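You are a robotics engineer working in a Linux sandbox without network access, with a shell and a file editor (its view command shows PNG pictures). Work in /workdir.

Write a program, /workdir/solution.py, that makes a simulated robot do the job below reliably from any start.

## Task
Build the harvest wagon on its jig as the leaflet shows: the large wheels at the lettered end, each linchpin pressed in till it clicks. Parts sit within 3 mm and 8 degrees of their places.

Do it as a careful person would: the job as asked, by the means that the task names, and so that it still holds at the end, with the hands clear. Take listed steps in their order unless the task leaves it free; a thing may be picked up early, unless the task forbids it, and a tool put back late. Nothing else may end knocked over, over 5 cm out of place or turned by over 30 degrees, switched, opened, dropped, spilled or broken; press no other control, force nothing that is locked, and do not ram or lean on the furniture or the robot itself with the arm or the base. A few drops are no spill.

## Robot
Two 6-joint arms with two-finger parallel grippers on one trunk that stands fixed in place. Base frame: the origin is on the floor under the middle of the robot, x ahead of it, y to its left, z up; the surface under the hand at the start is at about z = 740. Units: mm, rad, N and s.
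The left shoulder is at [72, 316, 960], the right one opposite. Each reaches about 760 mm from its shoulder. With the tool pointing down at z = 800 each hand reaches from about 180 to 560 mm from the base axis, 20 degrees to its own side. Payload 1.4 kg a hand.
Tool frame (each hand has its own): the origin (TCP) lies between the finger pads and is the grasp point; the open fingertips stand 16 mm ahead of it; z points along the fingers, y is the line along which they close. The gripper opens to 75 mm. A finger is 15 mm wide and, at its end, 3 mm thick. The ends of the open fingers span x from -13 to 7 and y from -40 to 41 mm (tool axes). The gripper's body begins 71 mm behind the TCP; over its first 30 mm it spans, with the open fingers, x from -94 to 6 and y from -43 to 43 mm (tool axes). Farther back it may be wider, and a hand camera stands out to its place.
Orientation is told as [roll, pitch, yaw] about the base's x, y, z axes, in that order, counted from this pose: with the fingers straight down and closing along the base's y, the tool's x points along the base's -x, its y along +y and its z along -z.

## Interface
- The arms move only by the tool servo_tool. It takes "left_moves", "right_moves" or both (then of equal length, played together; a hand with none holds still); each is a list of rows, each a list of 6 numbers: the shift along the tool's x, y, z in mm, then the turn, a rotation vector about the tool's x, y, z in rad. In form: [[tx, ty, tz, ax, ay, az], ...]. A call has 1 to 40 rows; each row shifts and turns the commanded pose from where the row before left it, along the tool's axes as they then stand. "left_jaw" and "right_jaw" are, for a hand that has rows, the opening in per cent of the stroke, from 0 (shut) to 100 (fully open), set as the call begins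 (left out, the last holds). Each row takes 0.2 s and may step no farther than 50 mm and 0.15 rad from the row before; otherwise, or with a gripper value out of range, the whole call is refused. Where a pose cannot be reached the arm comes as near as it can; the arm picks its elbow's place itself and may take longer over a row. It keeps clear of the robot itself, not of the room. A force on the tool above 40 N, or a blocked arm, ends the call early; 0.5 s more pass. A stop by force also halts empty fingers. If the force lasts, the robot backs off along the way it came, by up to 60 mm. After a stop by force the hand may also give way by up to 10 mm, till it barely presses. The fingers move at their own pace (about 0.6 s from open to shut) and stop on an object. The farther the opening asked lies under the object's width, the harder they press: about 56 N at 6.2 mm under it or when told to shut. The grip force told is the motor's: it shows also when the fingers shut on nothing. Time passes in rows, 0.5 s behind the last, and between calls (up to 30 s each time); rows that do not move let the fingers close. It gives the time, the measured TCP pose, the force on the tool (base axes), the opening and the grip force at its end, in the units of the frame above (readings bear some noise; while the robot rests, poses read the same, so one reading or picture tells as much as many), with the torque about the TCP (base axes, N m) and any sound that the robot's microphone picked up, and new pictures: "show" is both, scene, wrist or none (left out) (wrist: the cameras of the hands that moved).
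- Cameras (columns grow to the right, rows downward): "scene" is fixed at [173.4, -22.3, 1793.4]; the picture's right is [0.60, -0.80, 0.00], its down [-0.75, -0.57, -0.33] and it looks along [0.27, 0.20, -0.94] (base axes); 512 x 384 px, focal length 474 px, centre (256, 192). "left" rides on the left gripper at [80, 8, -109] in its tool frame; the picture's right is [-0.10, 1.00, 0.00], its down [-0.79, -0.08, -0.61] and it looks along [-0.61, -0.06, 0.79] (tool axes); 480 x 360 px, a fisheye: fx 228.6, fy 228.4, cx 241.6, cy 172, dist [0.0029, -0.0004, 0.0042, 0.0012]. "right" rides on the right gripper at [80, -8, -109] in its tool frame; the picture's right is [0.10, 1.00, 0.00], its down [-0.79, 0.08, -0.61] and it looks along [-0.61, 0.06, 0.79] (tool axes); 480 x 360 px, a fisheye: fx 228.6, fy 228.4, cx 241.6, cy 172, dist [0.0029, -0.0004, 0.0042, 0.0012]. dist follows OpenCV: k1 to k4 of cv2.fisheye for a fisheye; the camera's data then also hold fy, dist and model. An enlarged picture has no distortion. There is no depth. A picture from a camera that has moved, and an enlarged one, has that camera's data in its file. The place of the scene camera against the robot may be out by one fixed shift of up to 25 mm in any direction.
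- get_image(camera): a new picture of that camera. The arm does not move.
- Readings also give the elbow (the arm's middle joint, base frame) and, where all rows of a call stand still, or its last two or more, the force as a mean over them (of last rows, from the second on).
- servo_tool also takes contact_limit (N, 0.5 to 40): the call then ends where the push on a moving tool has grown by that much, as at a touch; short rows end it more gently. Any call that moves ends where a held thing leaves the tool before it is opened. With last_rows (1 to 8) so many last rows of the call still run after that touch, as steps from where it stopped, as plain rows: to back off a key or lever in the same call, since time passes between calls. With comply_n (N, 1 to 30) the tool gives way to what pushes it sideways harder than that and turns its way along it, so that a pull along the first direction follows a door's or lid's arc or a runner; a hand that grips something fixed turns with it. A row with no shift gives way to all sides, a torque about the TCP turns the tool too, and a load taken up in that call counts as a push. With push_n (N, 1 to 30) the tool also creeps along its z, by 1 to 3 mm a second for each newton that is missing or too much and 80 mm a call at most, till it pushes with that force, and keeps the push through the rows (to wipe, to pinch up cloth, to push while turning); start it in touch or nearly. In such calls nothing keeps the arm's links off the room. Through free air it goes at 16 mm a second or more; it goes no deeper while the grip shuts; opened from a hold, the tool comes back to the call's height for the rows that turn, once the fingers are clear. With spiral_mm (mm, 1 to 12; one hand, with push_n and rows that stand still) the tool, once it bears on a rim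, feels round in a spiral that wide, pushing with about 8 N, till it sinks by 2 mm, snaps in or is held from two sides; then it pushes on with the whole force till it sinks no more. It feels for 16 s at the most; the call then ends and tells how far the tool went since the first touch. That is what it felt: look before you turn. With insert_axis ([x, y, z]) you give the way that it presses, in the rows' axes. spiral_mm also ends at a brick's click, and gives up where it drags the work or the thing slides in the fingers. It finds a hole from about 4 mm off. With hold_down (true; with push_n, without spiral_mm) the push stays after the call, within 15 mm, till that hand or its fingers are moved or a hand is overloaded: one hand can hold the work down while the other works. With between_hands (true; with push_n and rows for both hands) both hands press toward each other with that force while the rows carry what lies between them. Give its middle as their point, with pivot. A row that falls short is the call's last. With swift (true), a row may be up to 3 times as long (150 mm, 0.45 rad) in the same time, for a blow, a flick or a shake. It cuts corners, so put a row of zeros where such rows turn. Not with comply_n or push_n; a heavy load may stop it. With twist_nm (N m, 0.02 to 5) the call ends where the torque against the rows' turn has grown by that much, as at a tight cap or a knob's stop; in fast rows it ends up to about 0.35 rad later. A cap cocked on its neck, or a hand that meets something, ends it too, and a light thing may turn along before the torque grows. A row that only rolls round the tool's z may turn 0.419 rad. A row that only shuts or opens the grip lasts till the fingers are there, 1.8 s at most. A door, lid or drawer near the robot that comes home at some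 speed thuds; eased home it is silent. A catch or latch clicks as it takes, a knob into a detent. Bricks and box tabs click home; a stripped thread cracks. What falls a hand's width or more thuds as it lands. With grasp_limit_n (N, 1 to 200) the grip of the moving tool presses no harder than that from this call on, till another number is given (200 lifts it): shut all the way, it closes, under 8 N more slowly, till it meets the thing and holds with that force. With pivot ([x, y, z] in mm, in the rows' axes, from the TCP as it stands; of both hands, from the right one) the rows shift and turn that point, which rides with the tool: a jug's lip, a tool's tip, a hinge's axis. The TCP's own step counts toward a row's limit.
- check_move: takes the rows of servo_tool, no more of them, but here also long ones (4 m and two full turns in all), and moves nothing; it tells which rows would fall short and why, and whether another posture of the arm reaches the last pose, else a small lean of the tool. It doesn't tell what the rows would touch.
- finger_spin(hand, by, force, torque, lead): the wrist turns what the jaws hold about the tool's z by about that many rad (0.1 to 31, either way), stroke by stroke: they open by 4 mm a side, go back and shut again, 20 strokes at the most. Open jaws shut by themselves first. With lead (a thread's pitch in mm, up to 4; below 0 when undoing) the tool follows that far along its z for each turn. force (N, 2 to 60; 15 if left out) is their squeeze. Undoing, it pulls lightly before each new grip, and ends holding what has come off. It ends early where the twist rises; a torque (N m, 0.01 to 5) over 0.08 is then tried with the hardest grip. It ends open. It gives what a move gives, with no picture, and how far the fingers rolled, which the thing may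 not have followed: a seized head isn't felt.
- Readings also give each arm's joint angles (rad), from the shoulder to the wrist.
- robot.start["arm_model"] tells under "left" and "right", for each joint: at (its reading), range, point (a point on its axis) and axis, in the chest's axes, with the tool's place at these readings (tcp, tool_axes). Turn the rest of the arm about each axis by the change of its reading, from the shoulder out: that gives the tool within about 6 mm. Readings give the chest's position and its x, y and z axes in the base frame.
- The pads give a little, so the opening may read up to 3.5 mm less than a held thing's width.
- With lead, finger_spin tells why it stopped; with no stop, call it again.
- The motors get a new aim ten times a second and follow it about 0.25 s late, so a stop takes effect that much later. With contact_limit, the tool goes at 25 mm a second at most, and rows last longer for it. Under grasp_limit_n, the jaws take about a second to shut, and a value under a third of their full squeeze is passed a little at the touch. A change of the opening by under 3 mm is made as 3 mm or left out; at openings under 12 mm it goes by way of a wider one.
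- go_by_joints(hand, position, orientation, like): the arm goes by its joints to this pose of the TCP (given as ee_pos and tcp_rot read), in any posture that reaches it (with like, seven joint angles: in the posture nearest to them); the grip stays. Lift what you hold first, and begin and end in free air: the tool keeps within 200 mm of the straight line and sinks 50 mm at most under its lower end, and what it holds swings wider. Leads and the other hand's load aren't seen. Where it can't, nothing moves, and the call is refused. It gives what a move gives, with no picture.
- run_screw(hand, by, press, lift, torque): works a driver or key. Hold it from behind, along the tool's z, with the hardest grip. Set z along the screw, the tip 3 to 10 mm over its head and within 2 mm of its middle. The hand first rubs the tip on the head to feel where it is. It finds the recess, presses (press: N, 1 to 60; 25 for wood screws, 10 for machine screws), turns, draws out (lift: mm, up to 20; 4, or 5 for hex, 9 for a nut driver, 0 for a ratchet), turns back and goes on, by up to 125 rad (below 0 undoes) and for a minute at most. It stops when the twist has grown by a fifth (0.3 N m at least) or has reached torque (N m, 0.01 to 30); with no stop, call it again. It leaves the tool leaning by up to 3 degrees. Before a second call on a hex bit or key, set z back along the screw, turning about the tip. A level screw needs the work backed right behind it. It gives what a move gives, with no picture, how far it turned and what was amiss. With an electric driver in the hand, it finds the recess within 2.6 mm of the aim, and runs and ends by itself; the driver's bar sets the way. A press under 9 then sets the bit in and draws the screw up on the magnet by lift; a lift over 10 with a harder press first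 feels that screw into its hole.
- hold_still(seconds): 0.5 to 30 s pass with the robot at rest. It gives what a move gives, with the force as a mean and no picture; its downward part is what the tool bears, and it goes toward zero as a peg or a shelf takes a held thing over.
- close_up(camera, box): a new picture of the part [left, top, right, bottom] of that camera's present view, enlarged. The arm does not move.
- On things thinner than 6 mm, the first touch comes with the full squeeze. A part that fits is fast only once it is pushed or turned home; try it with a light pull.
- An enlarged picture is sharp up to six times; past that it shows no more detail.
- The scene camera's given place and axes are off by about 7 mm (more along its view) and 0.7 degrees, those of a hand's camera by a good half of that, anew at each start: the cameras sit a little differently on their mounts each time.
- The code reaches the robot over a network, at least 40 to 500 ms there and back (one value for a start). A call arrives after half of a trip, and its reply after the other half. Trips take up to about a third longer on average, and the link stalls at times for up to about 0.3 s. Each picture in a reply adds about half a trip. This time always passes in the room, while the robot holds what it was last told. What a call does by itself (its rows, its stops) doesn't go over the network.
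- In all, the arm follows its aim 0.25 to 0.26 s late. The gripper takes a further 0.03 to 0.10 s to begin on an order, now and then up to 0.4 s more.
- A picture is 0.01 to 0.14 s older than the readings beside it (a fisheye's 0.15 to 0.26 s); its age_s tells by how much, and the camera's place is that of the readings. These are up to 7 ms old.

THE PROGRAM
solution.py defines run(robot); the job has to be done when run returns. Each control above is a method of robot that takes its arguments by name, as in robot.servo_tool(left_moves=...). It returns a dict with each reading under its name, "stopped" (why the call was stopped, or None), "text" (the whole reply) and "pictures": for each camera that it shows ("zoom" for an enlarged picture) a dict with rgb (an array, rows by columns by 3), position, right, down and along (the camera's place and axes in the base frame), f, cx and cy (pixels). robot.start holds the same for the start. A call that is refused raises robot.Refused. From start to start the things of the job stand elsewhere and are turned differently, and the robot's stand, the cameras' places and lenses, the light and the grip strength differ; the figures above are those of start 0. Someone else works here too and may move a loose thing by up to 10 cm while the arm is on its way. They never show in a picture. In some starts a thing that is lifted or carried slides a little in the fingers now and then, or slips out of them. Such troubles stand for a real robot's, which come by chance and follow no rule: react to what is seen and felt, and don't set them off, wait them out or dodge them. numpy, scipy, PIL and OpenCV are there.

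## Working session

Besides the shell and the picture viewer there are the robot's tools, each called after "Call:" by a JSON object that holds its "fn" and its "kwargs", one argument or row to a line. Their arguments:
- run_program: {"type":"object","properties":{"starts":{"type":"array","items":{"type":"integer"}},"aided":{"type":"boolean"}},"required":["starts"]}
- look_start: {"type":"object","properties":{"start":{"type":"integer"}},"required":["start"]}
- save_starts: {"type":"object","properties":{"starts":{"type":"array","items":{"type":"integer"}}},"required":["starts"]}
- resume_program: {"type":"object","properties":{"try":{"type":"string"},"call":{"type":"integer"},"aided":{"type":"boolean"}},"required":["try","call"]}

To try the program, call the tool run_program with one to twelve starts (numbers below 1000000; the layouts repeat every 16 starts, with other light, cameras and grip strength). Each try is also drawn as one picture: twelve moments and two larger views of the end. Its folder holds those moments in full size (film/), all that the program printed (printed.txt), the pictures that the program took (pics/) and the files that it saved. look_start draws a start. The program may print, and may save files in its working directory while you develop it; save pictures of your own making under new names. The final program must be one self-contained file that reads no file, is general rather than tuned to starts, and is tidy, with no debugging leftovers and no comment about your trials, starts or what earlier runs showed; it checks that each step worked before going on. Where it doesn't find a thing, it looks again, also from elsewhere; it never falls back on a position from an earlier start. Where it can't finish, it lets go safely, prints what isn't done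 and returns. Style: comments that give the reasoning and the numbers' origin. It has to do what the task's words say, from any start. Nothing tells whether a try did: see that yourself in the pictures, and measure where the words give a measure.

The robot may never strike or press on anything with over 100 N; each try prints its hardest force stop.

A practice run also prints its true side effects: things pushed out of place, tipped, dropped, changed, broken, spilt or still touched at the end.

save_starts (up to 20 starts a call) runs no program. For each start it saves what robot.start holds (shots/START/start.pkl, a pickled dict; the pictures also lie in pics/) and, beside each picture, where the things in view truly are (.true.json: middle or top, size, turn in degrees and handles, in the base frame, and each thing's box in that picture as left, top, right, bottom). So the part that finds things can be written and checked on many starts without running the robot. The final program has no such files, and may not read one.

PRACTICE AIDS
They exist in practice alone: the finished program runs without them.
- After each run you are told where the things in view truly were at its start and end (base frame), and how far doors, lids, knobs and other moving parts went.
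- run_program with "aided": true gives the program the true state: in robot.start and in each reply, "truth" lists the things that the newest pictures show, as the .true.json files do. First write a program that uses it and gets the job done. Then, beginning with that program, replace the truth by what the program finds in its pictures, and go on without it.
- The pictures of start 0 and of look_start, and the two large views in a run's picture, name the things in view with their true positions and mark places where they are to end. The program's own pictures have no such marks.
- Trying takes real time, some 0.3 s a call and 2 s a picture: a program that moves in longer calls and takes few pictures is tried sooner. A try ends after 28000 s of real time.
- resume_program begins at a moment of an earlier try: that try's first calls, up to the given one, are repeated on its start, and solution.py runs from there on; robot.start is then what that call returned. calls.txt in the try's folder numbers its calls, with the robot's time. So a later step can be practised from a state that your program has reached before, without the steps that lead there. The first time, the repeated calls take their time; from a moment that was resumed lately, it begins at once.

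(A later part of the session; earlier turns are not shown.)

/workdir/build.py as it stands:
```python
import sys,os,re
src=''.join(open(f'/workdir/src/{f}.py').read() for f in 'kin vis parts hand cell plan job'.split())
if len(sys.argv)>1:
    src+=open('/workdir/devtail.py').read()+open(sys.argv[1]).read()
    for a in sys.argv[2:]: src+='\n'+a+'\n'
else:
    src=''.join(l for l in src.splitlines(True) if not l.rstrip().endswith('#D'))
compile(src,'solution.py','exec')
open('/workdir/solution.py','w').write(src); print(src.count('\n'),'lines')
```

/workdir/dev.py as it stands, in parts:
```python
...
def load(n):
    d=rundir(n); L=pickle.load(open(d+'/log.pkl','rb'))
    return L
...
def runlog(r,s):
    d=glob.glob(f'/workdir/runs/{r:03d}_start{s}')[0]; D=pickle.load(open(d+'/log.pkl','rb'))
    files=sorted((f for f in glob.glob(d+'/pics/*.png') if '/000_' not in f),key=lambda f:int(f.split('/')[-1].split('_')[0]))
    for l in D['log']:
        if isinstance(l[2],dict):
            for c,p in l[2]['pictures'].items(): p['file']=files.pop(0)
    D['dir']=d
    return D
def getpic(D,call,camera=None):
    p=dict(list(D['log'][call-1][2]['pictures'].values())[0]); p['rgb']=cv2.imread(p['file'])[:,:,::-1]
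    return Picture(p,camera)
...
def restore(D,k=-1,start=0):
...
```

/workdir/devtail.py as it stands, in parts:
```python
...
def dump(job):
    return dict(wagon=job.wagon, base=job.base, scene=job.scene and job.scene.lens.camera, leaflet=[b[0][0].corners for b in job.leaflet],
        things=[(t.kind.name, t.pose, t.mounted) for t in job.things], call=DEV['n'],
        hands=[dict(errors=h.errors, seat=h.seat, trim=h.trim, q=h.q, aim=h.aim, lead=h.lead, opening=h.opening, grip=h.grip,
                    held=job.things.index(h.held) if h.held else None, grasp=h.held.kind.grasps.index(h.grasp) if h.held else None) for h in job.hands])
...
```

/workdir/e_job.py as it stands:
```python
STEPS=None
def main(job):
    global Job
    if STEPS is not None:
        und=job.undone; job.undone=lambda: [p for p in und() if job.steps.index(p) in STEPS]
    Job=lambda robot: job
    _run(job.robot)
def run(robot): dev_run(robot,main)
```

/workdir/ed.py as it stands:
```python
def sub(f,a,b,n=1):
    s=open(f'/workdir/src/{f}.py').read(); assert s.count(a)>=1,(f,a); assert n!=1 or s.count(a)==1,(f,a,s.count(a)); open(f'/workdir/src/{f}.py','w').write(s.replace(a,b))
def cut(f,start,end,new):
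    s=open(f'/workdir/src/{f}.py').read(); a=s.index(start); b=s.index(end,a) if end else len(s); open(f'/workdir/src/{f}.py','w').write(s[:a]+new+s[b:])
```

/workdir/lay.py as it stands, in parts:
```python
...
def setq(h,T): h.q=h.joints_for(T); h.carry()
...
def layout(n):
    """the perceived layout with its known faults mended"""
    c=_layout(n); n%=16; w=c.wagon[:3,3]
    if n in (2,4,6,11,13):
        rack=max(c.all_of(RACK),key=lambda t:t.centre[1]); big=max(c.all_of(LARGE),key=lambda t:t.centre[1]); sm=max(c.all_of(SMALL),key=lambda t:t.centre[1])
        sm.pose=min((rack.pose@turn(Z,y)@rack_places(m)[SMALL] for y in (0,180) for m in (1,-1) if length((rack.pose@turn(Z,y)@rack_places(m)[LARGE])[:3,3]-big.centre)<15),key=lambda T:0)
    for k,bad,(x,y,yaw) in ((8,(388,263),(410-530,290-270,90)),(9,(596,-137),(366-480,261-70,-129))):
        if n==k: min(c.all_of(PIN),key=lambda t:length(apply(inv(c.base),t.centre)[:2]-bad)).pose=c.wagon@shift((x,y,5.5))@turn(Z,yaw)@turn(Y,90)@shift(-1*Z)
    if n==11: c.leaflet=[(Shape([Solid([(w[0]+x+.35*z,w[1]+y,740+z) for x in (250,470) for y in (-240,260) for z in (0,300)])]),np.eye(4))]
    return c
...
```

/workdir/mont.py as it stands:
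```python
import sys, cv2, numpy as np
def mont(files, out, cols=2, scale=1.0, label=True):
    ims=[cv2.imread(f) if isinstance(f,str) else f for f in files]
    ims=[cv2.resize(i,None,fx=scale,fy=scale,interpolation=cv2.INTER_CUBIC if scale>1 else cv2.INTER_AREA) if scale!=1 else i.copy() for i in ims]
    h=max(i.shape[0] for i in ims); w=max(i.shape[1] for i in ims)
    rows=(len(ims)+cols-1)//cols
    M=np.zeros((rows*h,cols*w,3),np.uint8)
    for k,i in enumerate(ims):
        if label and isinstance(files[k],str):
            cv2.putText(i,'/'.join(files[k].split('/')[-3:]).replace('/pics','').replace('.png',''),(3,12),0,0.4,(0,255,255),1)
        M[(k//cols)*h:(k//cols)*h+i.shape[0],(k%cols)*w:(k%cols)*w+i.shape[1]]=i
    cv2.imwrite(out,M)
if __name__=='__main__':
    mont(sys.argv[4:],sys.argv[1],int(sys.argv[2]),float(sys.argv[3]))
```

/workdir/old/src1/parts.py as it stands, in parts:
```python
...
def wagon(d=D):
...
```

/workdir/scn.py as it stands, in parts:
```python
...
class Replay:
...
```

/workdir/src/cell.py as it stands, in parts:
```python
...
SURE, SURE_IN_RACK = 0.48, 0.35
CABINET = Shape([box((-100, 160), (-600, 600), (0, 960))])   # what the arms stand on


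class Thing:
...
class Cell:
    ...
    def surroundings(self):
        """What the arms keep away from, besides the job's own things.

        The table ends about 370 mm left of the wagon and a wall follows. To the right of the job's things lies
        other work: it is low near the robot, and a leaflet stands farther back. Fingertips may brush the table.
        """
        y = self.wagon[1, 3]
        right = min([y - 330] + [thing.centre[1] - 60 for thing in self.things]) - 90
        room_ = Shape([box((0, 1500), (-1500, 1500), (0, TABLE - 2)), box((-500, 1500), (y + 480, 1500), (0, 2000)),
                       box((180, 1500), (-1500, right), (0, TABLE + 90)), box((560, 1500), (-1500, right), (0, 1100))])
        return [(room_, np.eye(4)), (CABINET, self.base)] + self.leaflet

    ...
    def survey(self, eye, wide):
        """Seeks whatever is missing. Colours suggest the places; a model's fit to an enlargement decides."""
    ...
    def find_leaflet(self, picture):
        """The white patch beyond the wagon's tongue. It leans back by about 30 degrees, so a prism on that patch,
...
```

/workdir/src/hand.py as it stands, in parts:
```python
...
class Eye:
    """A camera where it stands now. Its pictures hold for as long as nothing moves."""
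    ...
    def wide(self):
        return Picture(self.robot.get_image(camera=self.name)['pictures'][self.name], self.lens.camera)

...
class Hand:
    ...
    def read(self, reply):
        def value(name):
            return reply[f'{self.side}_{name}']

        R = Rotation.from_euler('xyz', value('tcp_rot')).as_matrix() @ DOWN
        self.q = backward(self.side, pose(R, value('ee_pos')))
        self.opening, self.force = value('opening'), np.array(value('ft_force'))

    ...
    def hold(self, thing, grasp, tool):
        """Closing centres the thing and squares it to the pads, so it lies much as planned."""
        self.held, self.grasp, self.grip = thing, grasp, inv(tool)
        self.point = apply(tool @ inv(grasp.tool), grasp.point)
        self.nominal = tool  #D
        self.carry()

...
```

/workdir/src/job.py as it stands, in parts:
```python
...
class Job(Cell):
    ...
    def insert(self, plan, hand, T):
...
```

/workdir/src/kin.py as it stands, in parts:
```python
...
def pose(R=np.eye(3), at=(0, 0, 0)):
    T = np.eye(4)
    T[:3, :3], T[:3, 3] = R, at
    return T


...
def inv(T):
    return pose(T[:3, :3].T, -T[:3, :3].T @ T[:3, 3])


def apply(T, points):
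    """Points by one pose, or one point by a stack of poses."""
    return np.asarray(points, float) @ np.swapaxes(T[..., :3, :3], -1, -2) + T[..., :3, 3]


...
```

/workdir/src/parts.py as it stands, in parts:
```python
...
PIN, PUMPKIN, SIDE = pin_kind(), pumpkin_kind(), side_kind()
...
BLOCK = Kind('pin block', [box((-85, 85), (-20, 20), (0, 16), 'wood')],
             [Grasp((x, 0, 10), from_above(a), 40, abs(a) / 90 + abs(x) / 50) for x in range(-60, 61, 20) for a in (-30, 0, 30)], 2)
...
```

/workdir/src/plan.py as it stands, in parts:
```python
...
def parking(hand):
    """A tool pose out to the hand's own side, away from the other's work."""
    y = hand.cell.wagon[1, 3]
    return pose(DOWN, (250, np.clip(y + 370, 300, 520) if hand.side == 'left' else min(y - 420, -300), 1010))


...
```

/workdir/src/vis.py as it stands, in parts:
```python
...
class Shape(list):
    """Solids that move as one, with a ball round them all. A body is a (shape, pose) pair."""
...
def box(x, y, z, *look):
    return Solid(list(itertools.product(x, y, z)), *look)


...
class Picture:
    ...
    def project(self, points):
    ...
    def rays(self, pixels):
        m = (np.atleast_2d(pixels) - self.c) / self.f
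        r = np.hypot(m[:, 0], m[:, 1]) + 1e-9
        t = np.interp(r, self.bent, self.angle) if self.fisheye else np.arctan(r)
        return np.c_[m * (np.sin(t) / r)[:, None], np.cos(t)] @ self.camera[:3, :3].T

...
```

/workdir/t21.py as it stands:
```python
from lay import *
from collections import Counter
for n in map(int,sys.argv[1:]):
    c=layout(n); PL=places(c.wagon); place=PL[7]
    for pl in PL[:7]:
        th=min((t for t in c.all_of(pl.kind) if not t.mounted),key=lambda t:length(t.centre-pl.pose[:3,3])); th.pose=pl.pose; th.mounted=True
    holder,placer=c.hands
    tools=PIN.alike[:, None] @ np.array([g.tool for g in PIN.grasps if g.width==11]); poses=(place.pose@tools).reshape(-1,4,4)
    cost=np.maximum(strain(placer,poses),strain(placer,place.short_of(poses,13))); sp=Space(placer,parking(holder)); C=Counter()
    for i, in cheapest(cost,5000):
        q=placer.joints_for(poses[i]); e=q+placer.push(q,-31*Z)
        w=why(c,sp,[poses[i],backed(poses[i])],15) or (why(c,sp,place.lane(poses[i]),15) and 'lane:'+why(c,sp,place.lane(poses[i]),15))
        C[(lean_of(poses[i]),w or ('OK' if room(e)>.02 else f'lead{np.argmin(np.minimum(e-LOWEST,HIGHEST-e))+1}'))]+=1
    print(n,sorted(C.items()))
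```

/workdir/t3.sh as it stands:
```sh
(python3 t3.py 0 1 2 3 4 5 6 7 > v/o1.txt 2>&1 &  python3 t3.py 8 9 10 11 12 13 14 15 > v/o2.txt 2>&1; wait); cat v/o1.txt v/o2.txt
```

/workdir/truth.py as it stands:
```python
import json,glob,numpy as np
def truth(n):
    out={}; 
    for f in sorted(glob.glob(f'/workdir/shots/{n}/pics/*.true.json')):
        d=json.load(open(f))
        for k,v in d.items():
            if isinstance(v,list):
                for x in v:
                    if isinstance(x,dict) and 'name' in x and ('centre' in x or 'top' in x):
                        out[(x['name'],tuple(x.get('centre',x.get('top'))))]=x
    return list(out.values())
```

View /workdir/v/a.png

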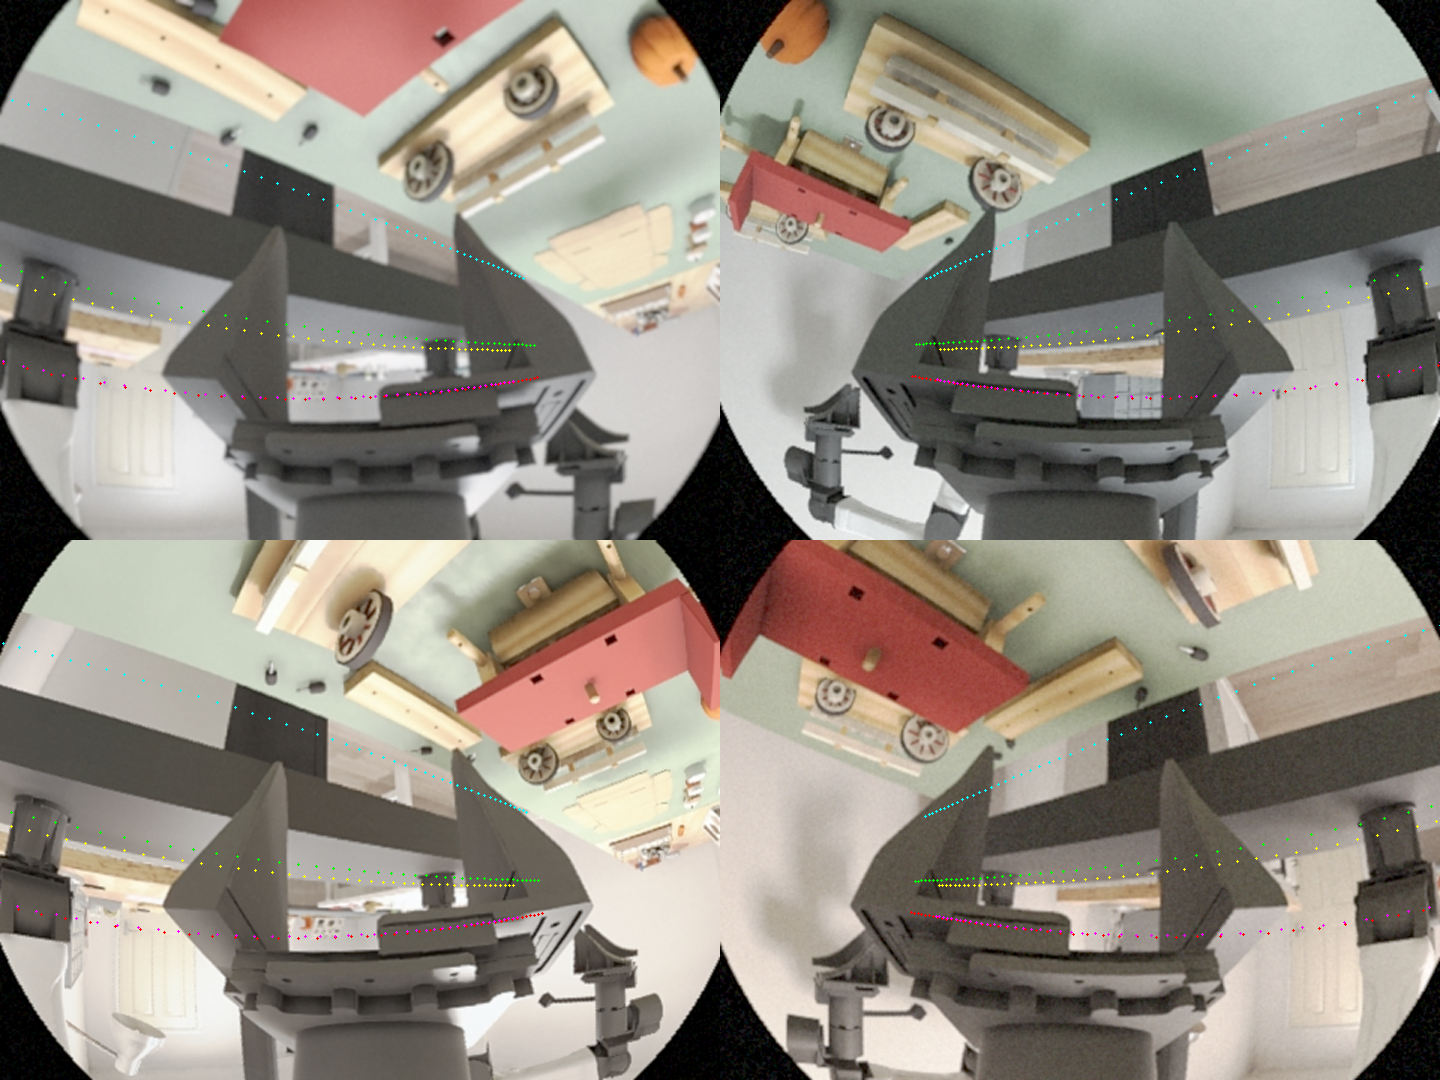

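```bash
cd /workdir; export OMP_NUM_THREADS=1; cat > t28.py <<'E'
from dev import *
def xz(p,c,uv,name,key='x',vals=(100,120,140,160)):
    r=p.rays(np.array(uv,float))[0]@c.base[:3,:3]; o=apply(inv(c.base),p.camera[:3,3]); i='xyz'.index(key)
    print(name,[ (o+r*(v-o[i])/r[i]).round().tolist() for v in vals])
D=runlog(32,34); c=restore(D,'prep',34); p=getpic(D,62,D['cams'][62])
xz(p,c,(150/1.5,258/1.5),'top edge'); xz(p,c,(150/1.5,191/1.5),'bottom edge'); xz(p,c,(48/1.5,262/1.5),'arm foot',vals=(80,95,110)); xz(p,c,(236/1.5,200/1.5),'column',vals=(40,60,80,100));xz(p,c,(333/1.5,215/1.5),'column',vals=(40,60,80,100))
ims=[]
for s in (34,38):
    D=runlog(32,s); c=restore(D,'prep',s); k=[i+1 for i,l in enumerate(D['log']) if l[0]=='get_image' and 'scene' in l[2]['pictures']][0]; p=getpic(D,k,D['cams'][k])
    im=cv2.resize((255*(p.colour/255)**.5).astype(np.uint8)[:,:,::-1],None,fx=2,fy=2,interpolation=cv2.INTER_CUBIC).copy()
    for (x,z),col in (((160,860),(0,0,255)),((140,860),(0,255,0)),((120,860),(255,255,0)),((100,860),(255,0,255))):
        for u,v in p.project(apply(c.base,[(x,y,z) for y in range(-500,501,20)])): cv2.circle(im,(int(u*2+1),int(v*2+1)),1,col,-1)
    ims.append(im[130:,:700])
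mont(ims,'v/a.png',2,1)
E
python3 t28.py
```

```text
top edge [[100.0, 191.0, 833.0], [120.0, 192.0, 840.0], [140.0, 193.0, 847.0], [160.0, 193.0, 854.0]]
bottom edge [[100.0, 208.0, 759.0], [120.0, 208.0, 770.0], [140.0, 208.0, 782.0], [160.0, 208.0, 793.0]]
arm foot [[80.0, 300.0, 856.0], [95.0, 296.0, 860.0], [110.0, 292.0, 864.0]]
column [[40.0, 89.0, 701.0], [60.0, 95.0, 713.0], [80.0, 101.0, 726.0], [100.0, 106.0, 738.0]]
column [[40.0, -77.0, 672.0], [60.0, -63.0, 686.0], [80.0, -49.0, 700.0], [100.0, -35.0, 714.0]]
```

View /workdir/v/a.png

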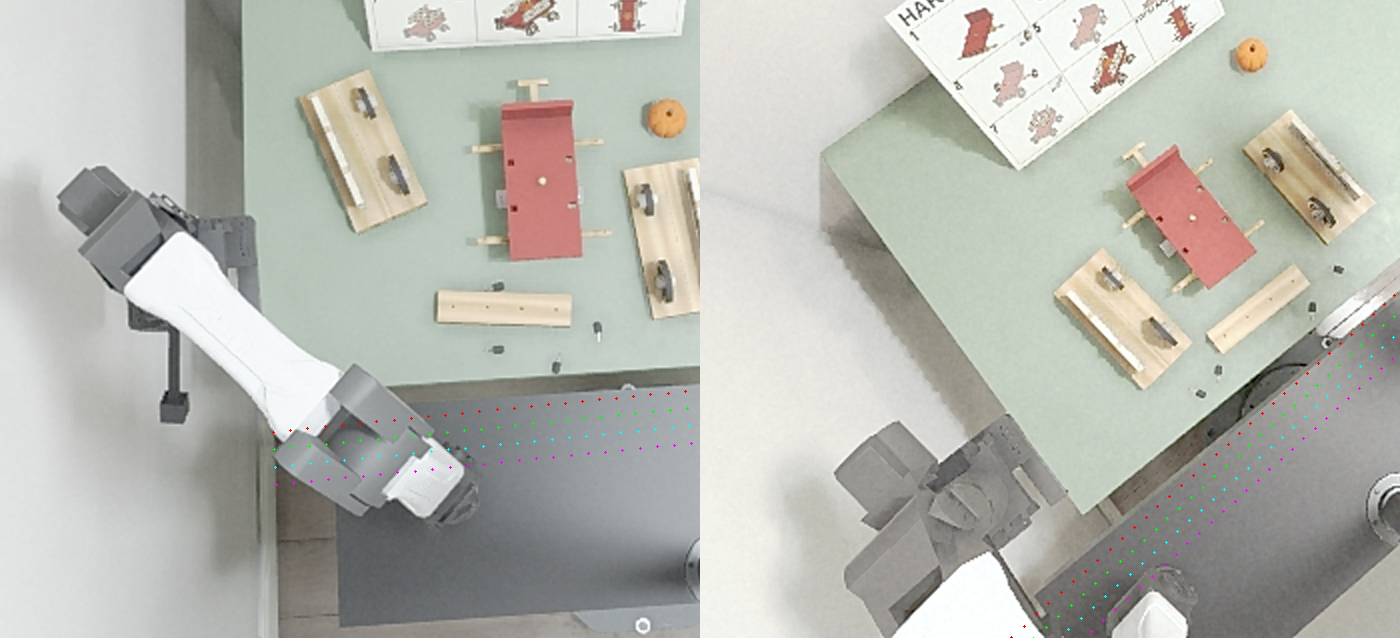

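```bash
cd /workdir; export OMP_NUM_THREADS=1; cat > /tmp/e4.py <<'E'
import sys; sys.path.insert(0,'/workdir')
from ed import *
sub('cell',"CABINET = Shape([box((-100, 160), (-600, 600), (0, 960))])   # what the arms stand on\n",
"""# The robot's trunk as the cameras show it: the beam that the arms stand on, its column, the mast and the shoulders.
TRUNK = Shape([box((-70, 171), (-425, 425), (797, 861)), box((-70, 80), (-100, 100), (0, 800)), box((-70, 40), (-60, 60), (860, 1800))]
              + [box((15, 105), (y - 45, y + 45), (860, 1000)) for y in (-300, 300)])
""")
sub('cell',"(CABINET, self.base)","(TRUNK, self.base)")
E
python3 /tmp/e4.py; sed -i 's/CABINET/TRUNK/' lay.py
cat > /tmp/pins.py <<'E'
from scn import *
out={}
for n in range(32,40):
    R=Replay(31,n); c=restore(R.D,'prep',n); c.robot=R; c.scene=Eye(R,'scene',c.scene.lens.camera); c.things=[]; w=c.scene.wide(); c.find_leaflet(w); c.survey(c.scene,w)
    out[n%16]=[(t.kind.name,inv(c.wagon)@t.pose) for t in c.things if t.kind in (PIN,BLOCK)]
pickle.dump(out,open('/workdir/v/pins.pkl','wb'))
E
cp /tmp/pins.py t29.py; python3 t29.py
python3 - <<'E'
s=open('/workdir/lay.py').read()
s=s.replace("    if n==11: c.leaflet","""    if n<8:
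        c.things=[t for t in c.things if t.kind not in (PIN,BLOCK)]+[Thing({'linchpin':PIN,'pin block':BLOCK}[k],c.wagon@P) for k,P in pickle.load(open('/workdir/v/pins.pkl','rb'))[n]]
    def take(th,h,g,tool,op): setq(h,th.pose@tool); h.hold(th,g,tool); print('  slide',end=' ')
    def creep(h): return lambda poses,step: setq(h,poses[-1])
    def let_go(h): h.held=None; setq(h,parking(h))
    c.take,c.let_go,c.look_at=take,let_go,lambda *a:None
    for h in c.hands: h.creep=creep(h)
    if n==11: c.leaflet""")
open('/workdir/lay.py','w').write(s)
E
nohup bash t3.sh > v/t3.txt 2>&1 &
sleep 560; cat v/o1.txt v/o2.txt
```

```text
Still running in the background as job /tmp/bash_jobs.1000/b111fc63ab93 (pid 8705).
```

```bash
cd /workdir; cat v/o1.txt v/o2.txt
```

```text
0 rlw:L8w56=0l rrw:L7w56=8l rll:L0w11=0lh34 rrl:L0w3>(62,43)=15rh15[16s] flw:L7w44=0l frw:L15w44=15l fll:L17w11>(34,47)>(34,57)=0lh21 frl:L15w3>(30,68)=45rh0 p:R48w52=48r lss:L10w9=10l rss:L10w9=10l 55
1 rlw:L0w56=0l rrw:L8w56=8l rll:L30w11=60lh47 rrl:L7w3n>(62,58)=30rh15 flw:L15w44=8l frw:L8w44=15l fll:R30w3>(45,52)=30lh34 frl:L8w3>(34,45)=45rh15 p:L36w52=36l lss:L10w9=10l rss:L10w9=10l 43
  slide 2 rlw:L8w56=0l rrw:L7w56=8l rll:L30w11=60lh30 rrl:L15w11 DOWN[-195. -179.    6.] L15w3>(47,29)=0rh15[61s] flw:L8w44=0l frw:L7w44=15l fll:L7w28 DOWN[-170.  -80.    6.] L0w11>(15,47)>(62,31)=15lh15[29s] frl:L15w3>(62,59)=30rh15 p:L24w52=24l lss:L10w9=10l rss:L10w9=10l 125
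  slide 3 rlw:L0w56=0l rrw:L8w56=8l rll:L1w11=0lh34 rrl:L0w3>(47,58)=15rh15 flw:L7w44=0l frw:L8w44=15l fll:L0w3 DOWN[  31. -105.    6.] R23w3n>(47,44)=15lh21[24s] frl:L15w3>(62,38)=45rh0 p:L24w52=24l lss:L0w9=0l rss:L10w9=10l 67
4 rlw:L7w56=0l rrw:L8w56=8l rll:L15w11=15lh45 rrl:L17w3>(47,67)=60rh15[19s] flw:L8w44=8l frw:L30w9>(47,29)>(60,80)=8l fll:L0w11>(47,20)>(45,66)=0lh34 frl:L0w11n>(45,38)>(67,68)=30lh62 p:L24w52=24l lss:L20w9=20l rss:L10w9=10l 70
5 rlw:L0w56=0l rrw:L15w56=8l rll:R30w3>(47,43)=30lh42[22s] rrl:L17w3>(34,41)=30rh21 flw:L0w44=8l frw:R37w9 DOWN[-196. -154.   15.] R60w9>(60,80)=30l[28s] fll:L30w11=60lh21 frl:L15w3 DOWN[-146. -179.    6.] R9w3>(47,29)=30lh62 p:FAIL no pumpkin can be found and re lss:L10w9=10l rss:L30w9=30l 87
6 rlw:R15w56=8r rrw:R8w56=30r rll:R23w3n>(62,43)=15lh15[21s] rrl:R17w11>(15,51)>(47,44)=0rh15[21s] flw:L17w44=17l frw:R17w44=21r fll:R23w3n>(54,42)=0lh0 frl:L15w11 DOWN[-172.  117.    6.] L16w3>(34,43)=15rh15[16s] p:R0w52=0r lss:L10w9=10l rss:R1w9=0r 88
  slide 7 rlw:L0w56=0l rrw:L7w56=8l rll:L1w11=0lh47 rrl:L17w3>(62,37)=30rh15[18s] flw:L8w44=0l frw:L7w44=15l fll:L15w11>(34,40)>(45,52)=0lh21 frl:L0w3>(34,41)=45rh15 p:L36w52=36l lss:L0w9=0l rss:L0w9=0l 62
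8 rlw:L0w56=0l rrw:L7w56=8l rll:R31w3n>(45,54)=30lh47 rrl:L17w3>(47,26)=45rh21 flw:L7w44=15l frw:L15w44=23l fll:L0w11>(30,40)>(54,53)=30lh42 frl:L17w11>(45,42)>(45,79)=30lh75 p:FAIL no pumpkin can be found and re lss:L10w9=10l rss:L20w9=20l 40
9 rlw:L1w56=15l rrw:L15w56=15l rll:L30w11=60lh30 rrl:L15w3>(54,30)=0rh15[26s] flw:L8w44=0l frw:R8w44 DOWN[-194. -132.   17.] R39w44 DOWN[-194. -132.   15.]  fll:R30w3>(47,51)=30lh15 frl:R15w11>(34,37)>(54,42)=30rh15 p:R24w52=24r lss:L10w9=10l rss:R20w9=20r 74
10 rlw:L0w56=7l rrw:L7w56=8l rll:L45w11=45lh34 rrl:L21w3n>(47,29)=0rh15[41s] flw:L7w44=0l frw:L7w44=23l fll:R15w3>(47,29)=0lh15 frl:L15w3n>(34,38)=30rh15 p:R36w52=36r lss:L10w9=10l rss:L10w9=10l 79
11 rlw:L1w56=0l rrw:L7w56=8l rll:L0w11=0lh47 rrl:R30w11=30rh15 flw:L0w44=8l frw:L21w44n=40l fll:L30w11=60lh21 frl:L0w3>(34,43)=45rh15 p:L50w52=50l lss:L10w9=10l rss:L20w9=20l 39
12 rlw:R0w56=15r rrw:L8w56=23l rll:L30w11=60lh15[21s] rrl:R45w11=45rh15[17s] flw:L17w44=21l frw:R7w44=8r fll:L45w11=45lh15 frl:L21w3n>(47,29)=15rh15 p:R0w52=0r lss:L10w9=10l rss:R1w9=0r 74
13 rlw:L0w56=23l rrw:L15w56=8l rll:L0w11=0lh15[16s] rrl:L21w3n>(47,29)=0rh15[25s] flw:L0w44=8l frw:R7w9>(62,82)=23l fll:R21w3n>(62,43)=0lh15 frl:L17w11>(34,26)>(62,34)=15lh47 p:R24w52=24r lss:L0w9=0l rss:R9w9=10r 78
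14 rlw:L0w56=0l rrw:R33w56=37r rll:L45w11=45lh54 rrl:L17w3>(45,70)=60rh21[42s] flw:L8w44=23l frw:FAIL no small wheel can be found an fll:L45w11=45lh34 frl:L17w3 DOWN[-196. -154.    5.] L15w11 DOWN[ -96. -204.    6.]  p:L24w52=24l lss:L20w9=20l rss:L50w9=50l 72
  slide 15 rlw:L0w56=0l rrw:L7w56=8l rll:R30w3n>(54,36)=0lh30[16s] rrl:L15w3>(34,38)=30rh15[15s] flw:L8w44=0l frw:L7w44=15l fll:L30w11>(47,30)>(30,64)=0lh15[23s] frl:L15w28 DOWN[-195. -179.    6.] L12w3>(34,40)=30rh15[19s] p:L24w52=24l lss:L1w9=0l rss:L10w9=10l 87
```

```bash
cd /workdir; export OMP_NUM_THREADS=1
python3 build.py e_job.py; (KIND=pumpkin python3 t22.py 5 8; KIND=small python3 t22.py 9 14 5; python3 t21.py 14) > v/diag.txt 2>&1 &
```

```text
1995 lines
```

Call:
{"fn": "run_program", "kwargs": {
  "starts": [48,49,51,58,59,61]
}}

```text
start 48: the program ran to its end; ended at 1163 s after 553 calls; force stops 1, the hardest at 40 N; side effects: wg body was pushed out of place; picture: runs/033_start48/film.png
truly, at the start (base frame, mm): large wheel middle [469.0, 406.0, 775.0], turned 160.0 degrees; small wheel middle [572.0, 368.0, 769.0], turned -20.0 degrees; stake side middle [544.0, 442.0, 769.0], turned -110.0 degrees; large wheel middle [410.0, 33.0, 775.0], turned 178.0 degrees; small wheel middle [520.0, 30.0, 769.0], turned -2.0 degrees; stake side middle [466.0, -28.0, 769.0], turned -92.0 degrees; wagon pumpkin middle [507.0, -170.0, 766.0], turned -131.0 degrees; linchpin middle [299.0, 202.0, 757.0], turned -98.0 degrees; linchpin middle [436.0, 300.0, 745.0], turned -118.0 degrees; linchpin middle [351.0, 225.0, 745.0], turned -82.0 degrees; linchpin middle [321.0, 61.0, 745.0], turned 103.0 degrees; brown kit box inner wall middle [430.0, -318.0, 741.0], turned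 to 0.0 degrees (shut 90.0, open 0.0); brown kit box wall top middle [430.0, -345.0, 741.0], turned to -0.0 degrees (shut 90.0, open 0.0); brown kit box front wall middle [430.0, -373.0, 741.0], turned to -0.0 degrees (shut 90.0, open 0.0); brown kit box right front ear middle [319.0, -371.0, 741.0], turned to -0.0 degrees (shut 90.0, open 0.0); brown kit box left front ear middle [541.0, -371.0, 741.0], turned to -0.0 degrees (shut 90.0, open 0.0)
truly, at the end (base frame, mm): large wheel middle [488.0, 113.0, 813.0], turned 41.0 degrees; small wheel middle [406.0, 27.0, 778.0], turned 40.0 degrees; stake side middle [546.0, 439.0, 769.0], turned -108.0 degrees; large wheel middle [407.0, 195.0, 798.0], turned -138.0 degrees; small wheel middle [548.0, 62.0, 754.0], turned 17.0 degrees; stake side middle [467.0, -28.0, 769.0], turned -92.0 degrees; wagon pumpkin middle [507.0, -170.0, 766.0], turned -131.0 degrees; linchpin middle [500.0, 99.0, 821.0], turned 157.0 degrees; linchpin middle [418.0, 12.0, 788.0], turned -36.0 degrees; linchpin middle [353.0, -5.0, 745.0], turned -153.0 degrees; linchpin middle [393.0, 207.0, 801.0], turned -7.0 degrees; brown kit box right front ear middle [319.0, -371.0, 741.0], turned to -0.0 degrees (shut 90.0, open 0.0); brown kit box right side middle [319.0, -478.0, 741.0], turned to 0.0 degrees (shut 90.0, open 0.0); brown kit box inner wall middle [430.0, -318.0, 741.0], turned to 0.0 degrees (shut 90.0, open 0.0); brown kit box wall top middle [430.0, -345.0, 741.0], turned to -0.0 degrees (shut 90.0, open 0.0); brown kit box front wall middle [430.0, -373.0, 741.0], turned to -0.0 degrees (shut 90.0, open 0.0)
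truly, parts that move: brown kit box inner wall turns from 90 (shut) to 0 (open) degrees: 0 at the start, 0 to 0 on the way, 0 at the end; brown kit box wall top turns from 90 (shut) to 0 (open) degrees: -0 at the start, -0 to -0 on the way, -0 at the end; brown kit box front wall turns from 90 (shut) to 0 (open) degrees: -0 at the start, -0 to -0 on the way, -0 at the end; brown kit box right front ear turns from 90 (shut) to 0 (open) degrees: -0 at the start, -0 to -0 on the way, -0 at the end; brown kit box left front ear turns from 90 (shut) to 0 (open) degrees: -0 at the start, -0 to -0 on the way, -0 at the end; brown kit box right side turns from 90 (shut) to 0 (open) degrees: 0 at the start, 0 to 0 on the way, 0 at the end
front left linchpin: a pose was out of reach
front left linchpin: stopped in row 14 (right hand): the arm was blocked (hand on something outside); the commanded pose is now the measured one
front left linchpin: stopped in row 7 (left hand): the force on the tool passed its limit at 40 N (the readings are from after the stop); the commanded pose is now the measured one
front left linchpin: the wagon is not seen well enough
front left linchpin: stopped in row 18 (left hand): the held thing left the tool; the commanded pose is now the measured one
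front left linchpin: the wagon is not seen well enough
front left linchpin: the wagon is not seen well enough
gave up on the front left linchpin
Not done: front left linchpin, front right linchpin, pumpkin, left stake side, right stake side

start 49: the program ran to its end; ended at 494 s after 245 calls; force stops 0; side effects: wg body tipped; wg pin rear l on the floor; wg body was pushed out of place; wg pin block was pushed out of place; picture: runs/033_start49/film.png
truly, at the start (base frame, mm): large wheel middle [509.0, 396.0, 775.0], turned -168.0 degrees; small wheel middle [617.0, 419.0, 769.0], turned 12.0 degrees; stake side middle [554.0, 467.0, 769.0], turned -78.0 degrees; large wheel middle [397.0, 85.0, 775.0], turned 163.0 degrees; small wheel middle [502.0, 54.0, 769.0], turned -16.0 degrees; stake side middle [435.0, 11.0, 769.0], turned -106.0 degrees; wagon pumpkin middle [612.0, 35.0, 766.0], turned -165.0 degrees; linchpin middle [256.0, 232.0, 745.0], turned 99.0 degrees; linchpin middle [403.0, 333.0, 745.0], turned 27.0 degrees; linchpin middle [284.0, 154.0, 745.0], turned 54.0 degrees; linchpin middle [290.0, 35.0, 745.0], turned 9.0 degrees; brown kit box right front ear middle [319.0, -321.0, 741.0], turned to -0.0 degrees (shut 90.0, open 0.0); brown kit box right side middle [319.0, -428.0, 741.0], turned to 0.0 degrees (shut 90.0, open 0.0); brown kit box front wall middle [430.0, -323.0, 741.0], turned to -0.0 degrees (shut 90.0, open 0.0); brown kit box middle [430.0, -428.0, 741.0], turned 180.0 degrees; brown kit box wall top middle [430.0, -295.0, 741.0], turned to -0.0 degrees (shut 90.0, open 0.0)
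truly, at the end (base frame, mm): 
truly, parts that move: brown kit box right front ear turns from 90 (shut) to 0 (open) degrees: -0 at the start, -0 to -0 on the way, -0 at the end; brown kit box right side turns from 90 (shut) to 0 (open) degrees: 0 at the start, 0 to 0 on the way, 0 at the end; brown kit box front wall turns from 90 (shut) to 0 (open) degrees: -0 at the start, -0 to -0 on the way, -0 at the end; brown kit box wall top turns from 90 (shut) to 0 (open) degrees: -0 at the start, -0 to -0 on the way, -0 at the end; brown kit box inner wall turns from 90 (shut) to 0 (open) degrees: 0 at the start, 0 to 0 on the way, 0 at the end
rear left linchpin: stopped in row 15 (right hand): the arm was blocked (hand on something outside); the commanded pose is now the measured one
rear left linchpin: a pose was out of reach
rear left linchpin: the wagon is not seen well enough
rear left linchpin: the wagon is not seen well enough
rear left linchpin: the linchpin has to be taken anew
rear left linchpin: the linchpin is not where it was
rear left linchpin: the linchpin is not where it was
gave up on the rear left linchpin
Not done: rear left linchpin, rear right linchpin, front left wheel, front right wheel, front left linchpin, front right linchpin, pumpkin, left stake side, right stake side

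start 51: the program ran to its end; ended at 1316 s after 543 calls; force stops 0; side effects: none; picture: runs/033_start51/film.png
truly, at the start (base frame, mm): large wheel middle [442.0, 363.0, 775.0], turned -158.0 degrees; small wheel middle [544.0, 405.0, 769.0], turned 22.0 degrees; stake side middle [473.0, 441.0, 769.0], turned -68.0 degrees; large wheel middle [320.0, 20.0, 775.0], turned -171.0 degrees; small wheel middle [428.0, 37.0, 769.0], turned 9.0 degrees; stake side middle [386.0, -30.0, 769.0], turned -81.0 degrees; wagon pumpkin middle [548.0, 27.0, 766.0], turned 101.0 degrees; linchpin middle [282.0, 336.0, 745.0], turned -8.0 degrees; linchpin middle [342.0, 338.0, 745.0], turned 178.0 degrees; linchpin middle [320.0, 148.0, 757.0], turned -90.0 degrees; linchpin middle [347.0, 105.0, 745.0], turned -17.0 degrees; brown kit box inner wall middle [430.0, -318.0, 741.0], turned to 0.0 degrees (shut 90.0, open 0.0); brown kit box wall top middle [430.0, -345.0, 741.0], turned to -0.0 degrees (shut 90.0, open 0.0); brown kit box front wall middle [430.0, -373.0, 741.0], turned to -0.0 degrees (shut 90.0, open 0.0); brown kit box right front ear middle [319.0, -371.0, 741.0], turned to -0.0 degrees (shut 90.0, open 0.0); brown kit box left front ear middle [541.0, -371.0, 741.0], turned to -0.0 degrees (shut 90.0, open 0.0)
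truly, at the end (base frame, mm): large wheel middle [417.0, 229.0, 775.0], turned 0.0 degrees; small wheel middle [541.0, 229.0, 769.0], turned 0.0 degrees; stake side middle [479.0, 207.0, 821.0], turned -90.0 degrees; large wheel middle [416.0, 112.0, 775.0], turned 180.0 degrees; small wheel middle [540.0, 111.0, 769.0], turned 0.0 degrees; stake side middle [478.0, 133.0, 821.0], turned -90.0 degrees; wagon pumpkin middle [479.0, 170.0, 834.0], turned 113.0 degrees; linchpin middle [541.0, 246.0, 776.0], turned -87.0 degrees; linchpin middle [416.0, 94.0, 782.0], turned 41.0 degrees; linchpin middle [417.0, 247.0, 782.0], turned -31.0 degrees; linchpin middle [540.0, 93.0, 776.0], turned -171.0 degrees; brown kit box right front ear middle [319.0, -371.0, 741.0], turned to -0.0 degrees (shut 90.0, open 0.0); brown kit box inner wall middle [430.0, -318.0, 741.0], turned to 0.0 degrees (shut 90.0, open 0.0); brown kit box wall top middle [430.0, -345.0, 741.0], turned to -0.0 degrees (shut 90.0, open 0.0); brown kit box right side middle [319.0, -478.0, 741.0], turned to 0.0 degrees (shut 90.0, open 0.0); brown kit box front wall middle [430.0, -373.0, 741.0], turned to -0.0 degrees (shut 90.0, open 0.0)
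truly, parts that move: brown kit box inner wall turns from 90 (shut) to 0 (open) degrees: 0 at the start, 0 to 0 on the way, 0 at the end; brown kit box wall top turns from 90 (shut) to 0 (open) degrees: -0 at the start, -0 to -0 on the way, -0 at the end; brown kit box front wall turns from 90 (shut) to 0 (open) degrees: -0 at the start, -0 to -0 on the way, -0 at the end; brown kit box right front ear turns from 90 (shut) to 0 (open) degrees: -0 at the start, -0 to -0 on the way, -0 at the end; brown kit box left front ear turns from 90 (shut) to 0 (open) degrees: -0 at the start, -0 to -0 on the way, -0 at the end; brown kit box right side turns from 90 (shut) to 0 (open) degrees: 0 at the start, 0 to 0 on the way, 0 at the end
rear right linchpin: the fingers missed the linchpin
rear right linchpin: the linchpin is not where it was
front left linchpin: the linchpin has to be taken anew
The wagon is built.

start 58: the program ran to its end; ended at 1116 s after 499 calls; force stops 0; side effects: none; picture: runs/033_start58/film.png
truly, at the start (base frame, mm): large wheel middle [429.0, 314.0, 775.0], turned -169.0 degrees; small wheel middle [537.0, 335.0, 769.0], turned 11.0 degrees; stake side middle [475.0, 384.0, 769.0], turned -79.0 degrees; large wheel middle [326.0, -37.0, 775.0], turned -179.0 degrees; small wheel middle [436.0, -35.0, 769.0], turned 1.0 degrees; stake side middle [385.0, -96.0, 769.0], turned -89.0 degrees; wagon pumpkin middle [441.0, -204.0, 766.0], turned -84.0 degrees; linchpin middle [357.0, 167.0, 745.0], turned -54.0 degrees; linchpin middle [383.0, 235.0, 745.0], turned -25.0 degrees; linchpin middle [261.0, 110.0, 745.0], turned -128.0 degrees; linchpin middle [267.0, 51.0, 745.0], turned 92.0 degrees; wheel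 rack middle [385.0, -66.0, 748.0], turned -89.0 degrees; wheel rack middle [481.0, 354.0, 748.0], turned -79.0 degrees; linchpin block middle [320.0, 120.0, 748.0], turned -90.0 degrees; wagon bed middle [508.0, 120.0, 805.0], turned -90.0 degrees; brown kit box inner wall middle [430.0, -368.0, 741.0], turned to 0.0 degrees (shut 90.0, open 0.0)
truly, at the end (base frame, mm): large wheel middle [418.0, 178.0, 775.0], turned -179.0 degrees; small wheel middle [541.0, 179.0, 769.0], turned 1.0 degrees; stake side middle [480.0, 156.0, 821.0], turned -90.0 degrees; large wheel middle [419.0, 61.0, 776.0], turned -179.0 degrees; small wheel middle [543.0, 62.0, 769.0], turned 1.0 degrees; stake side middle [480.0, 83.0, 821.0], turned -90.0 degrees; wagon pumpkin middle [480.0, 120.0, 834.0], turned -19.0 degrees; linchpin middle [419.0, 43.0, 782.0], turned -40.0 degrees; linchpin middle [417.0, 196.0, 782.0], turned 166.0 degrees; linchpin middle [543.0, 44.0, 776.0], turned -67.0 degrees; linchpin middle [541.0, 197.0, 776.0], turned 174.0 degrees; brown kit box right front ear middle [319.0, -421.0, 741.0], turned to -0.0 degrees (shut 90.0, open 0.0); brown kit box inner wall middle [430.0, -368.0, 741.0], turned to 0.0 degrees (shut 90.0, open 0.0); brown kit box wall top middle [430.0, -395.0, 741.0], turned to -0.0 degrees (shut 90.0, open 0.0); brown kit box front wall middle [430.0, -423.0, 741.0], turned to -0.0 degrees (shut 90.0, open 0.0); brown kit box right side middle [319.0, -528.0, 741.0], turned to 0.0 degrees (shut 90.0, open 0.0)
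truly, parts that move: brown kit box inner wall turns from 90 (shut) to 0 (open) degrees: 0 at the start, 0 to 0 on the way, 0 at the end; brown kit box right front ear turns from 90 (shut) to 0 (open) degrees: -0 at the start, -0 to -0 on the way, -0 at the end; brown kit box wall top turns from 90 (shut) to 0 (open) degrees: -0 at the start, -0 to -0 on the way, -0 at the end; brown kit box front wall turns from 90 (shut) to 0 (open) degrees: -0 at the start, -0 to -0 on the way, -0 at the end; brown kit box right side turns from 90 (shut) to 0 (open) degrees: 0 at the start, 0 to 0 on the way, 0 at the end; brown kit box left front ear turns from 90 (shut) to 0 (open) degrees: -0 at the start, -0 to -0 on the way, -0 at the end
rear left linchpin: the fingers missed the linchpin
The wagon is built.

start 59: the program ran to its end; ended at 1124 s after 557 calls; force stops 0; side effects: none; picture: runs/033_start59/film.png
truly, at the start (base frame, mm): large wheel middle [376.0, 319.0, 775.0], turned -171.0 degrees; small wheel middle [485.0, 335.0, 769.0], turned 8.0 degrees; stake side middle [425.0, 387.0, 769.0], turned -82.0 degrees; large wheel middle [454.0, -6.0, 775.0], turned 160.0 degrees; small wheel middle [558.0, -44.0, 769.0], turned -20.0 degrees; stake side middle [488.0, -82.0, 769.0], turned -110.0 degrees; wagon pumpkin middle [695.0, 20.0, 766.0], turned 164.0 degrees; linchpin middle [334.0, 199.0, 745.0], turned 43.0 degrees; linchpin middle [381.0, 237.0, 757.0], turned -89.0 degrees; linchpin middle [382.0, 149.0, 757.0], turned -89.0 degrees; linchpin middle [321.0, 53.0, 745.0], turned 56.0 degrees; brown kit box right front ear middle [369.0, -371.0, 741.0], turned to -0.0 degrees (shut 90.0, open 0.0); brown kit box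 inner wall middle [480.0, -318.0, 741.0], turned to 0.0 degrees (shut 90.0, open 0.0); brown kit box wall top middle [480.0, -345.0, 741.0], turned to -0.0 degrees (shut 90.0, open 0.0); brown kit box front wall middle [480.0, -373.0, 741.0], turned to -0.0 degrees (shut 90.0, open 0.0); brown kit box right side middle [369.0, -478.0, 741.0], turned to 0.0 degrees (shut 90.0, open 0.0)
truly, at the end (base frame, mm): large wheel middle [470.0, 230.0, 775.0], turned -1.0 degrees; small wheel middle [485.0, 335.0, 769.0], turned 8.0 degrees; stake side middle [425.0, 387.0, 769.0], turned -82.0 degrees; large wheel middle [469.0, 108.0, 776.0], turned -1.0 degrees; small wheel middle [558.0, -44.0, 769.0], turned -20.0 degrees; stake side middle [488.0, -82.0, 769.0], turned -111.0 degrees; wagon pumpkin middle [695.0, 20.0, 766.0], turned 164.0 degrees; linchpin middle [334.0, 199.0, 745.0], turned 43.0 degrees; linchpin middle [342.0, -35.0, 745.0], turned 16.0 degrees; linchpin middle [321.0, 53.0, 745.0], turned 56.0 degrees; brown kit box right front ear middle [369.0, -371.0, 741.0], turned to -0.0 degrees (shut 90.0, open 0.0); brown kit box right side middle [369.0, -478.0, 741.0], turned to 0.0 degrees (shut 90.0, open 0.0); wheel rack middle [429.0, 357.0, 748.0], turned -82.0 degrees; brown kit box inner wall middle [480.0, -318.0, 741.0], turned to 0.0 degrees (shut 90.0, open 0.0); brown kit box wall top middle [480.0, -345.0, 741.0], turned to -0.0 degrees (shut 90.0, open 0.0); brown kit box front wall middle [480.0, -373.0, 741.0], turned to -0.0 degrees (shut 90.0, open 0.0)
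truly, parts that move: brown kit box right front ear turns from 90 (shut) to 0 (open) degrees: -0 at the start, -0 to -0 on the way, -0 at the end; brown kit box inner wall turns from 90 (shut) to 0 (open) degrees: 0 at the start, 0 to 0 on the way, 0 at the end; brown kit box wall top turns from 90 (shut) to 0 (open) degrees: -0 at the start, -0 to -0 on the way, -0 at the end; brown kit box front wall turns from 90 (shut) to 0 (open) degrees: -0 at the start, -0 to -0 on the way, -0 at the end; brown kit box right side turns from 90 (shut) to 0 (open) degrees: 0 at the start, 0 to 0 on the way, 0 at the end; brown kit box left front ear turns from 90 (shut) to 0 (open) degrees: -0 at the start, -0 to -0 on the way, -0 at the end
rear left linchpin: stopped in row 15 (right hand): the arm was blocked (hand on something outside); the commanded pose is now the measured one
rear left linchpin: a pose was out of reach
rear left linchpin: stopped in row 5 (left hand): the held thing left the tool; the commanded pose is now the measured one
rear left linchpin: the wagon is not seen well enough
rear left linchpin: the rear left linchpin does not go in
rear left linchpin: the rear left linchpin does not go in
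rear left linchpin: the linchpin has to be taken anew
gave up on the rear left linchpin
Not done: rear left linchpin, rear right linchpin, front left wheel, front right wheel, front left linchpin, front right linchpin, pumpkin, left stake side, right stake side

start 61: the program ran to its end; ended at 1754 s after 694 calls; force stops 0; side effects: none; picture: runs/033_start61/film.png
truly, at the start (base frame, mm): large wheel middle [432.0, 192.0, 775.0], turned -179.0 degrees; small wheel middle [542.0, 195.0, 769.0], turned 1.0 degrees; stake side middle [489.0, 254.0, 769.0], turned -89.0 degrees; large wheel middle [301.0, -115.0, 775.0], turned -159.0 degrees; small wheel middle [404.0, -76.0, 769.0], turned 21.0 degrees; stake side middle [377.0, -150.0, 769.0], turned -69.0 degrees; wagon pumpkin middle [631.0, -167.0, 766.0], turned 178.0 degrees; linchpin middle [229.0, 79.0, 745.0], turned -67.0 degrees; linchpin middle [240.0, 283.0, 745.0], turned 131.0 degrees; linchpin middle [225.0, 27.0, 745.0], turned -72.0 degrees; linchpin middle [298.0, 55.0, 757.0], turned -85.0 degrees; linchpin block middle [292.0, 121.0, 748.0], turned -85.0 degrees; wheel rack middle [366.0, -122.0, 748.0], turned -69.0 degrees; wagon bed middle [458.0, 70.0, 805.0], turned -90.0 degrees; wheel rack middle [489.0, 224.0, 748.0], turned -89.0 degrees
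truly, at the end (base frame, mm): large wheel middle [368.0, 128.0, 775.0], turned -180.0 degrees; small wheel middle [492.0, 129.0, 770.0], turned 0.0 degrees; stake side middle [491.0, 259.0, 769.0], turned -91.0 degrees; large wheel middle [369.0, 10.0, 775.0], turned -180.0 degrees; small wheel middle [493.0, 13.0, 770.0], turned 1.0 degrees; stake side middle [377.0, -150.0, 769.0], turned -69.0 degrees; wagon pumpkin middle [631.0, -167.0, 766.0], turned 178.0 degrees; linchpin middle [492.0, 147.0, 776.0], turned 109.0 degrees; linchpin middle [245.0, 198.0, 745.0], turned 130.0 degrees; linchpin middle [369.0, -7.0, 782.0], turned 54.0 degrees; linchpin middle [368.0, 146.0, 782.0], turned 90.0 degrees; brown kit box right front ear middle [269.0, -471.0, 741.0], turned to -0.0 degrees (shut 90.0, open 0.0); brown kit box inner wall middle [380.0, -418.0, 741.0], turned to 0.0 degrees (shut 90.0, open 0.0); brown kit box wall top middle [380.0, -445.0, 741.0], turned to -0.0 degrees (shut 90.0, open 0.0); brown kit box front wall middle [380.0, -473.0, 741.0], turned to -0.0 degrees (shut 90.0, open 0.0); brown kit box right side middle [269.0, -578.0, 741.0], turned to 0.0 degrees (shut 90.0, open 0.0)
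truly, parts that move: brown kit box right front ear turns from 90 (shut) to 0 (open) degrees: -0 at the start, -0 to -0 on the way, -0 at the end; brown kit box inner wall turns from 90 (shut) to 0 (open) degrees: 0 at the start, 0 to 0 on the way, 0 at the end; brown kit box wall top turns from 90 (shut) to 0 (open) degrees: -0 at the start, -0 to -0 on the way, -0 at the end; brown kit box front wall turns from 90 (shut) to 0 (open) degrees: -0 at the start, -0 to -0 on the way, -0 at the end; brown kit box right side turns from 90 (shut) to 0 (open) degrees: 0 at the start, 0 to 0 on the way, 0 at the end; brown kit box left front ear turns from 90 (shut) to 0 (open) degrees: -0 at the start, -0 to -0 on the way, -0 at the end
front left wheel: the front left wheel does not go in
front left linchpin: the linchpin has to be taken anew
front left linchpin: the linchpin is not where it was
front right linchpin: the linchpin has to be taken anew
front right linchpin: no linchpin can be found and reached
front right linchpin: no linchpin can be found and reached
front right linchpin: no linchpin can be found and reached
front right linchpin: no linchpin can be found and reached
front right linchpin: no linchpin can be found and reached
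front right linchpin: no linchpin can be found and reached
gave up on the front right linchpin
Not done: front right linchpin, pumpkin, left stake side, right stake side
```

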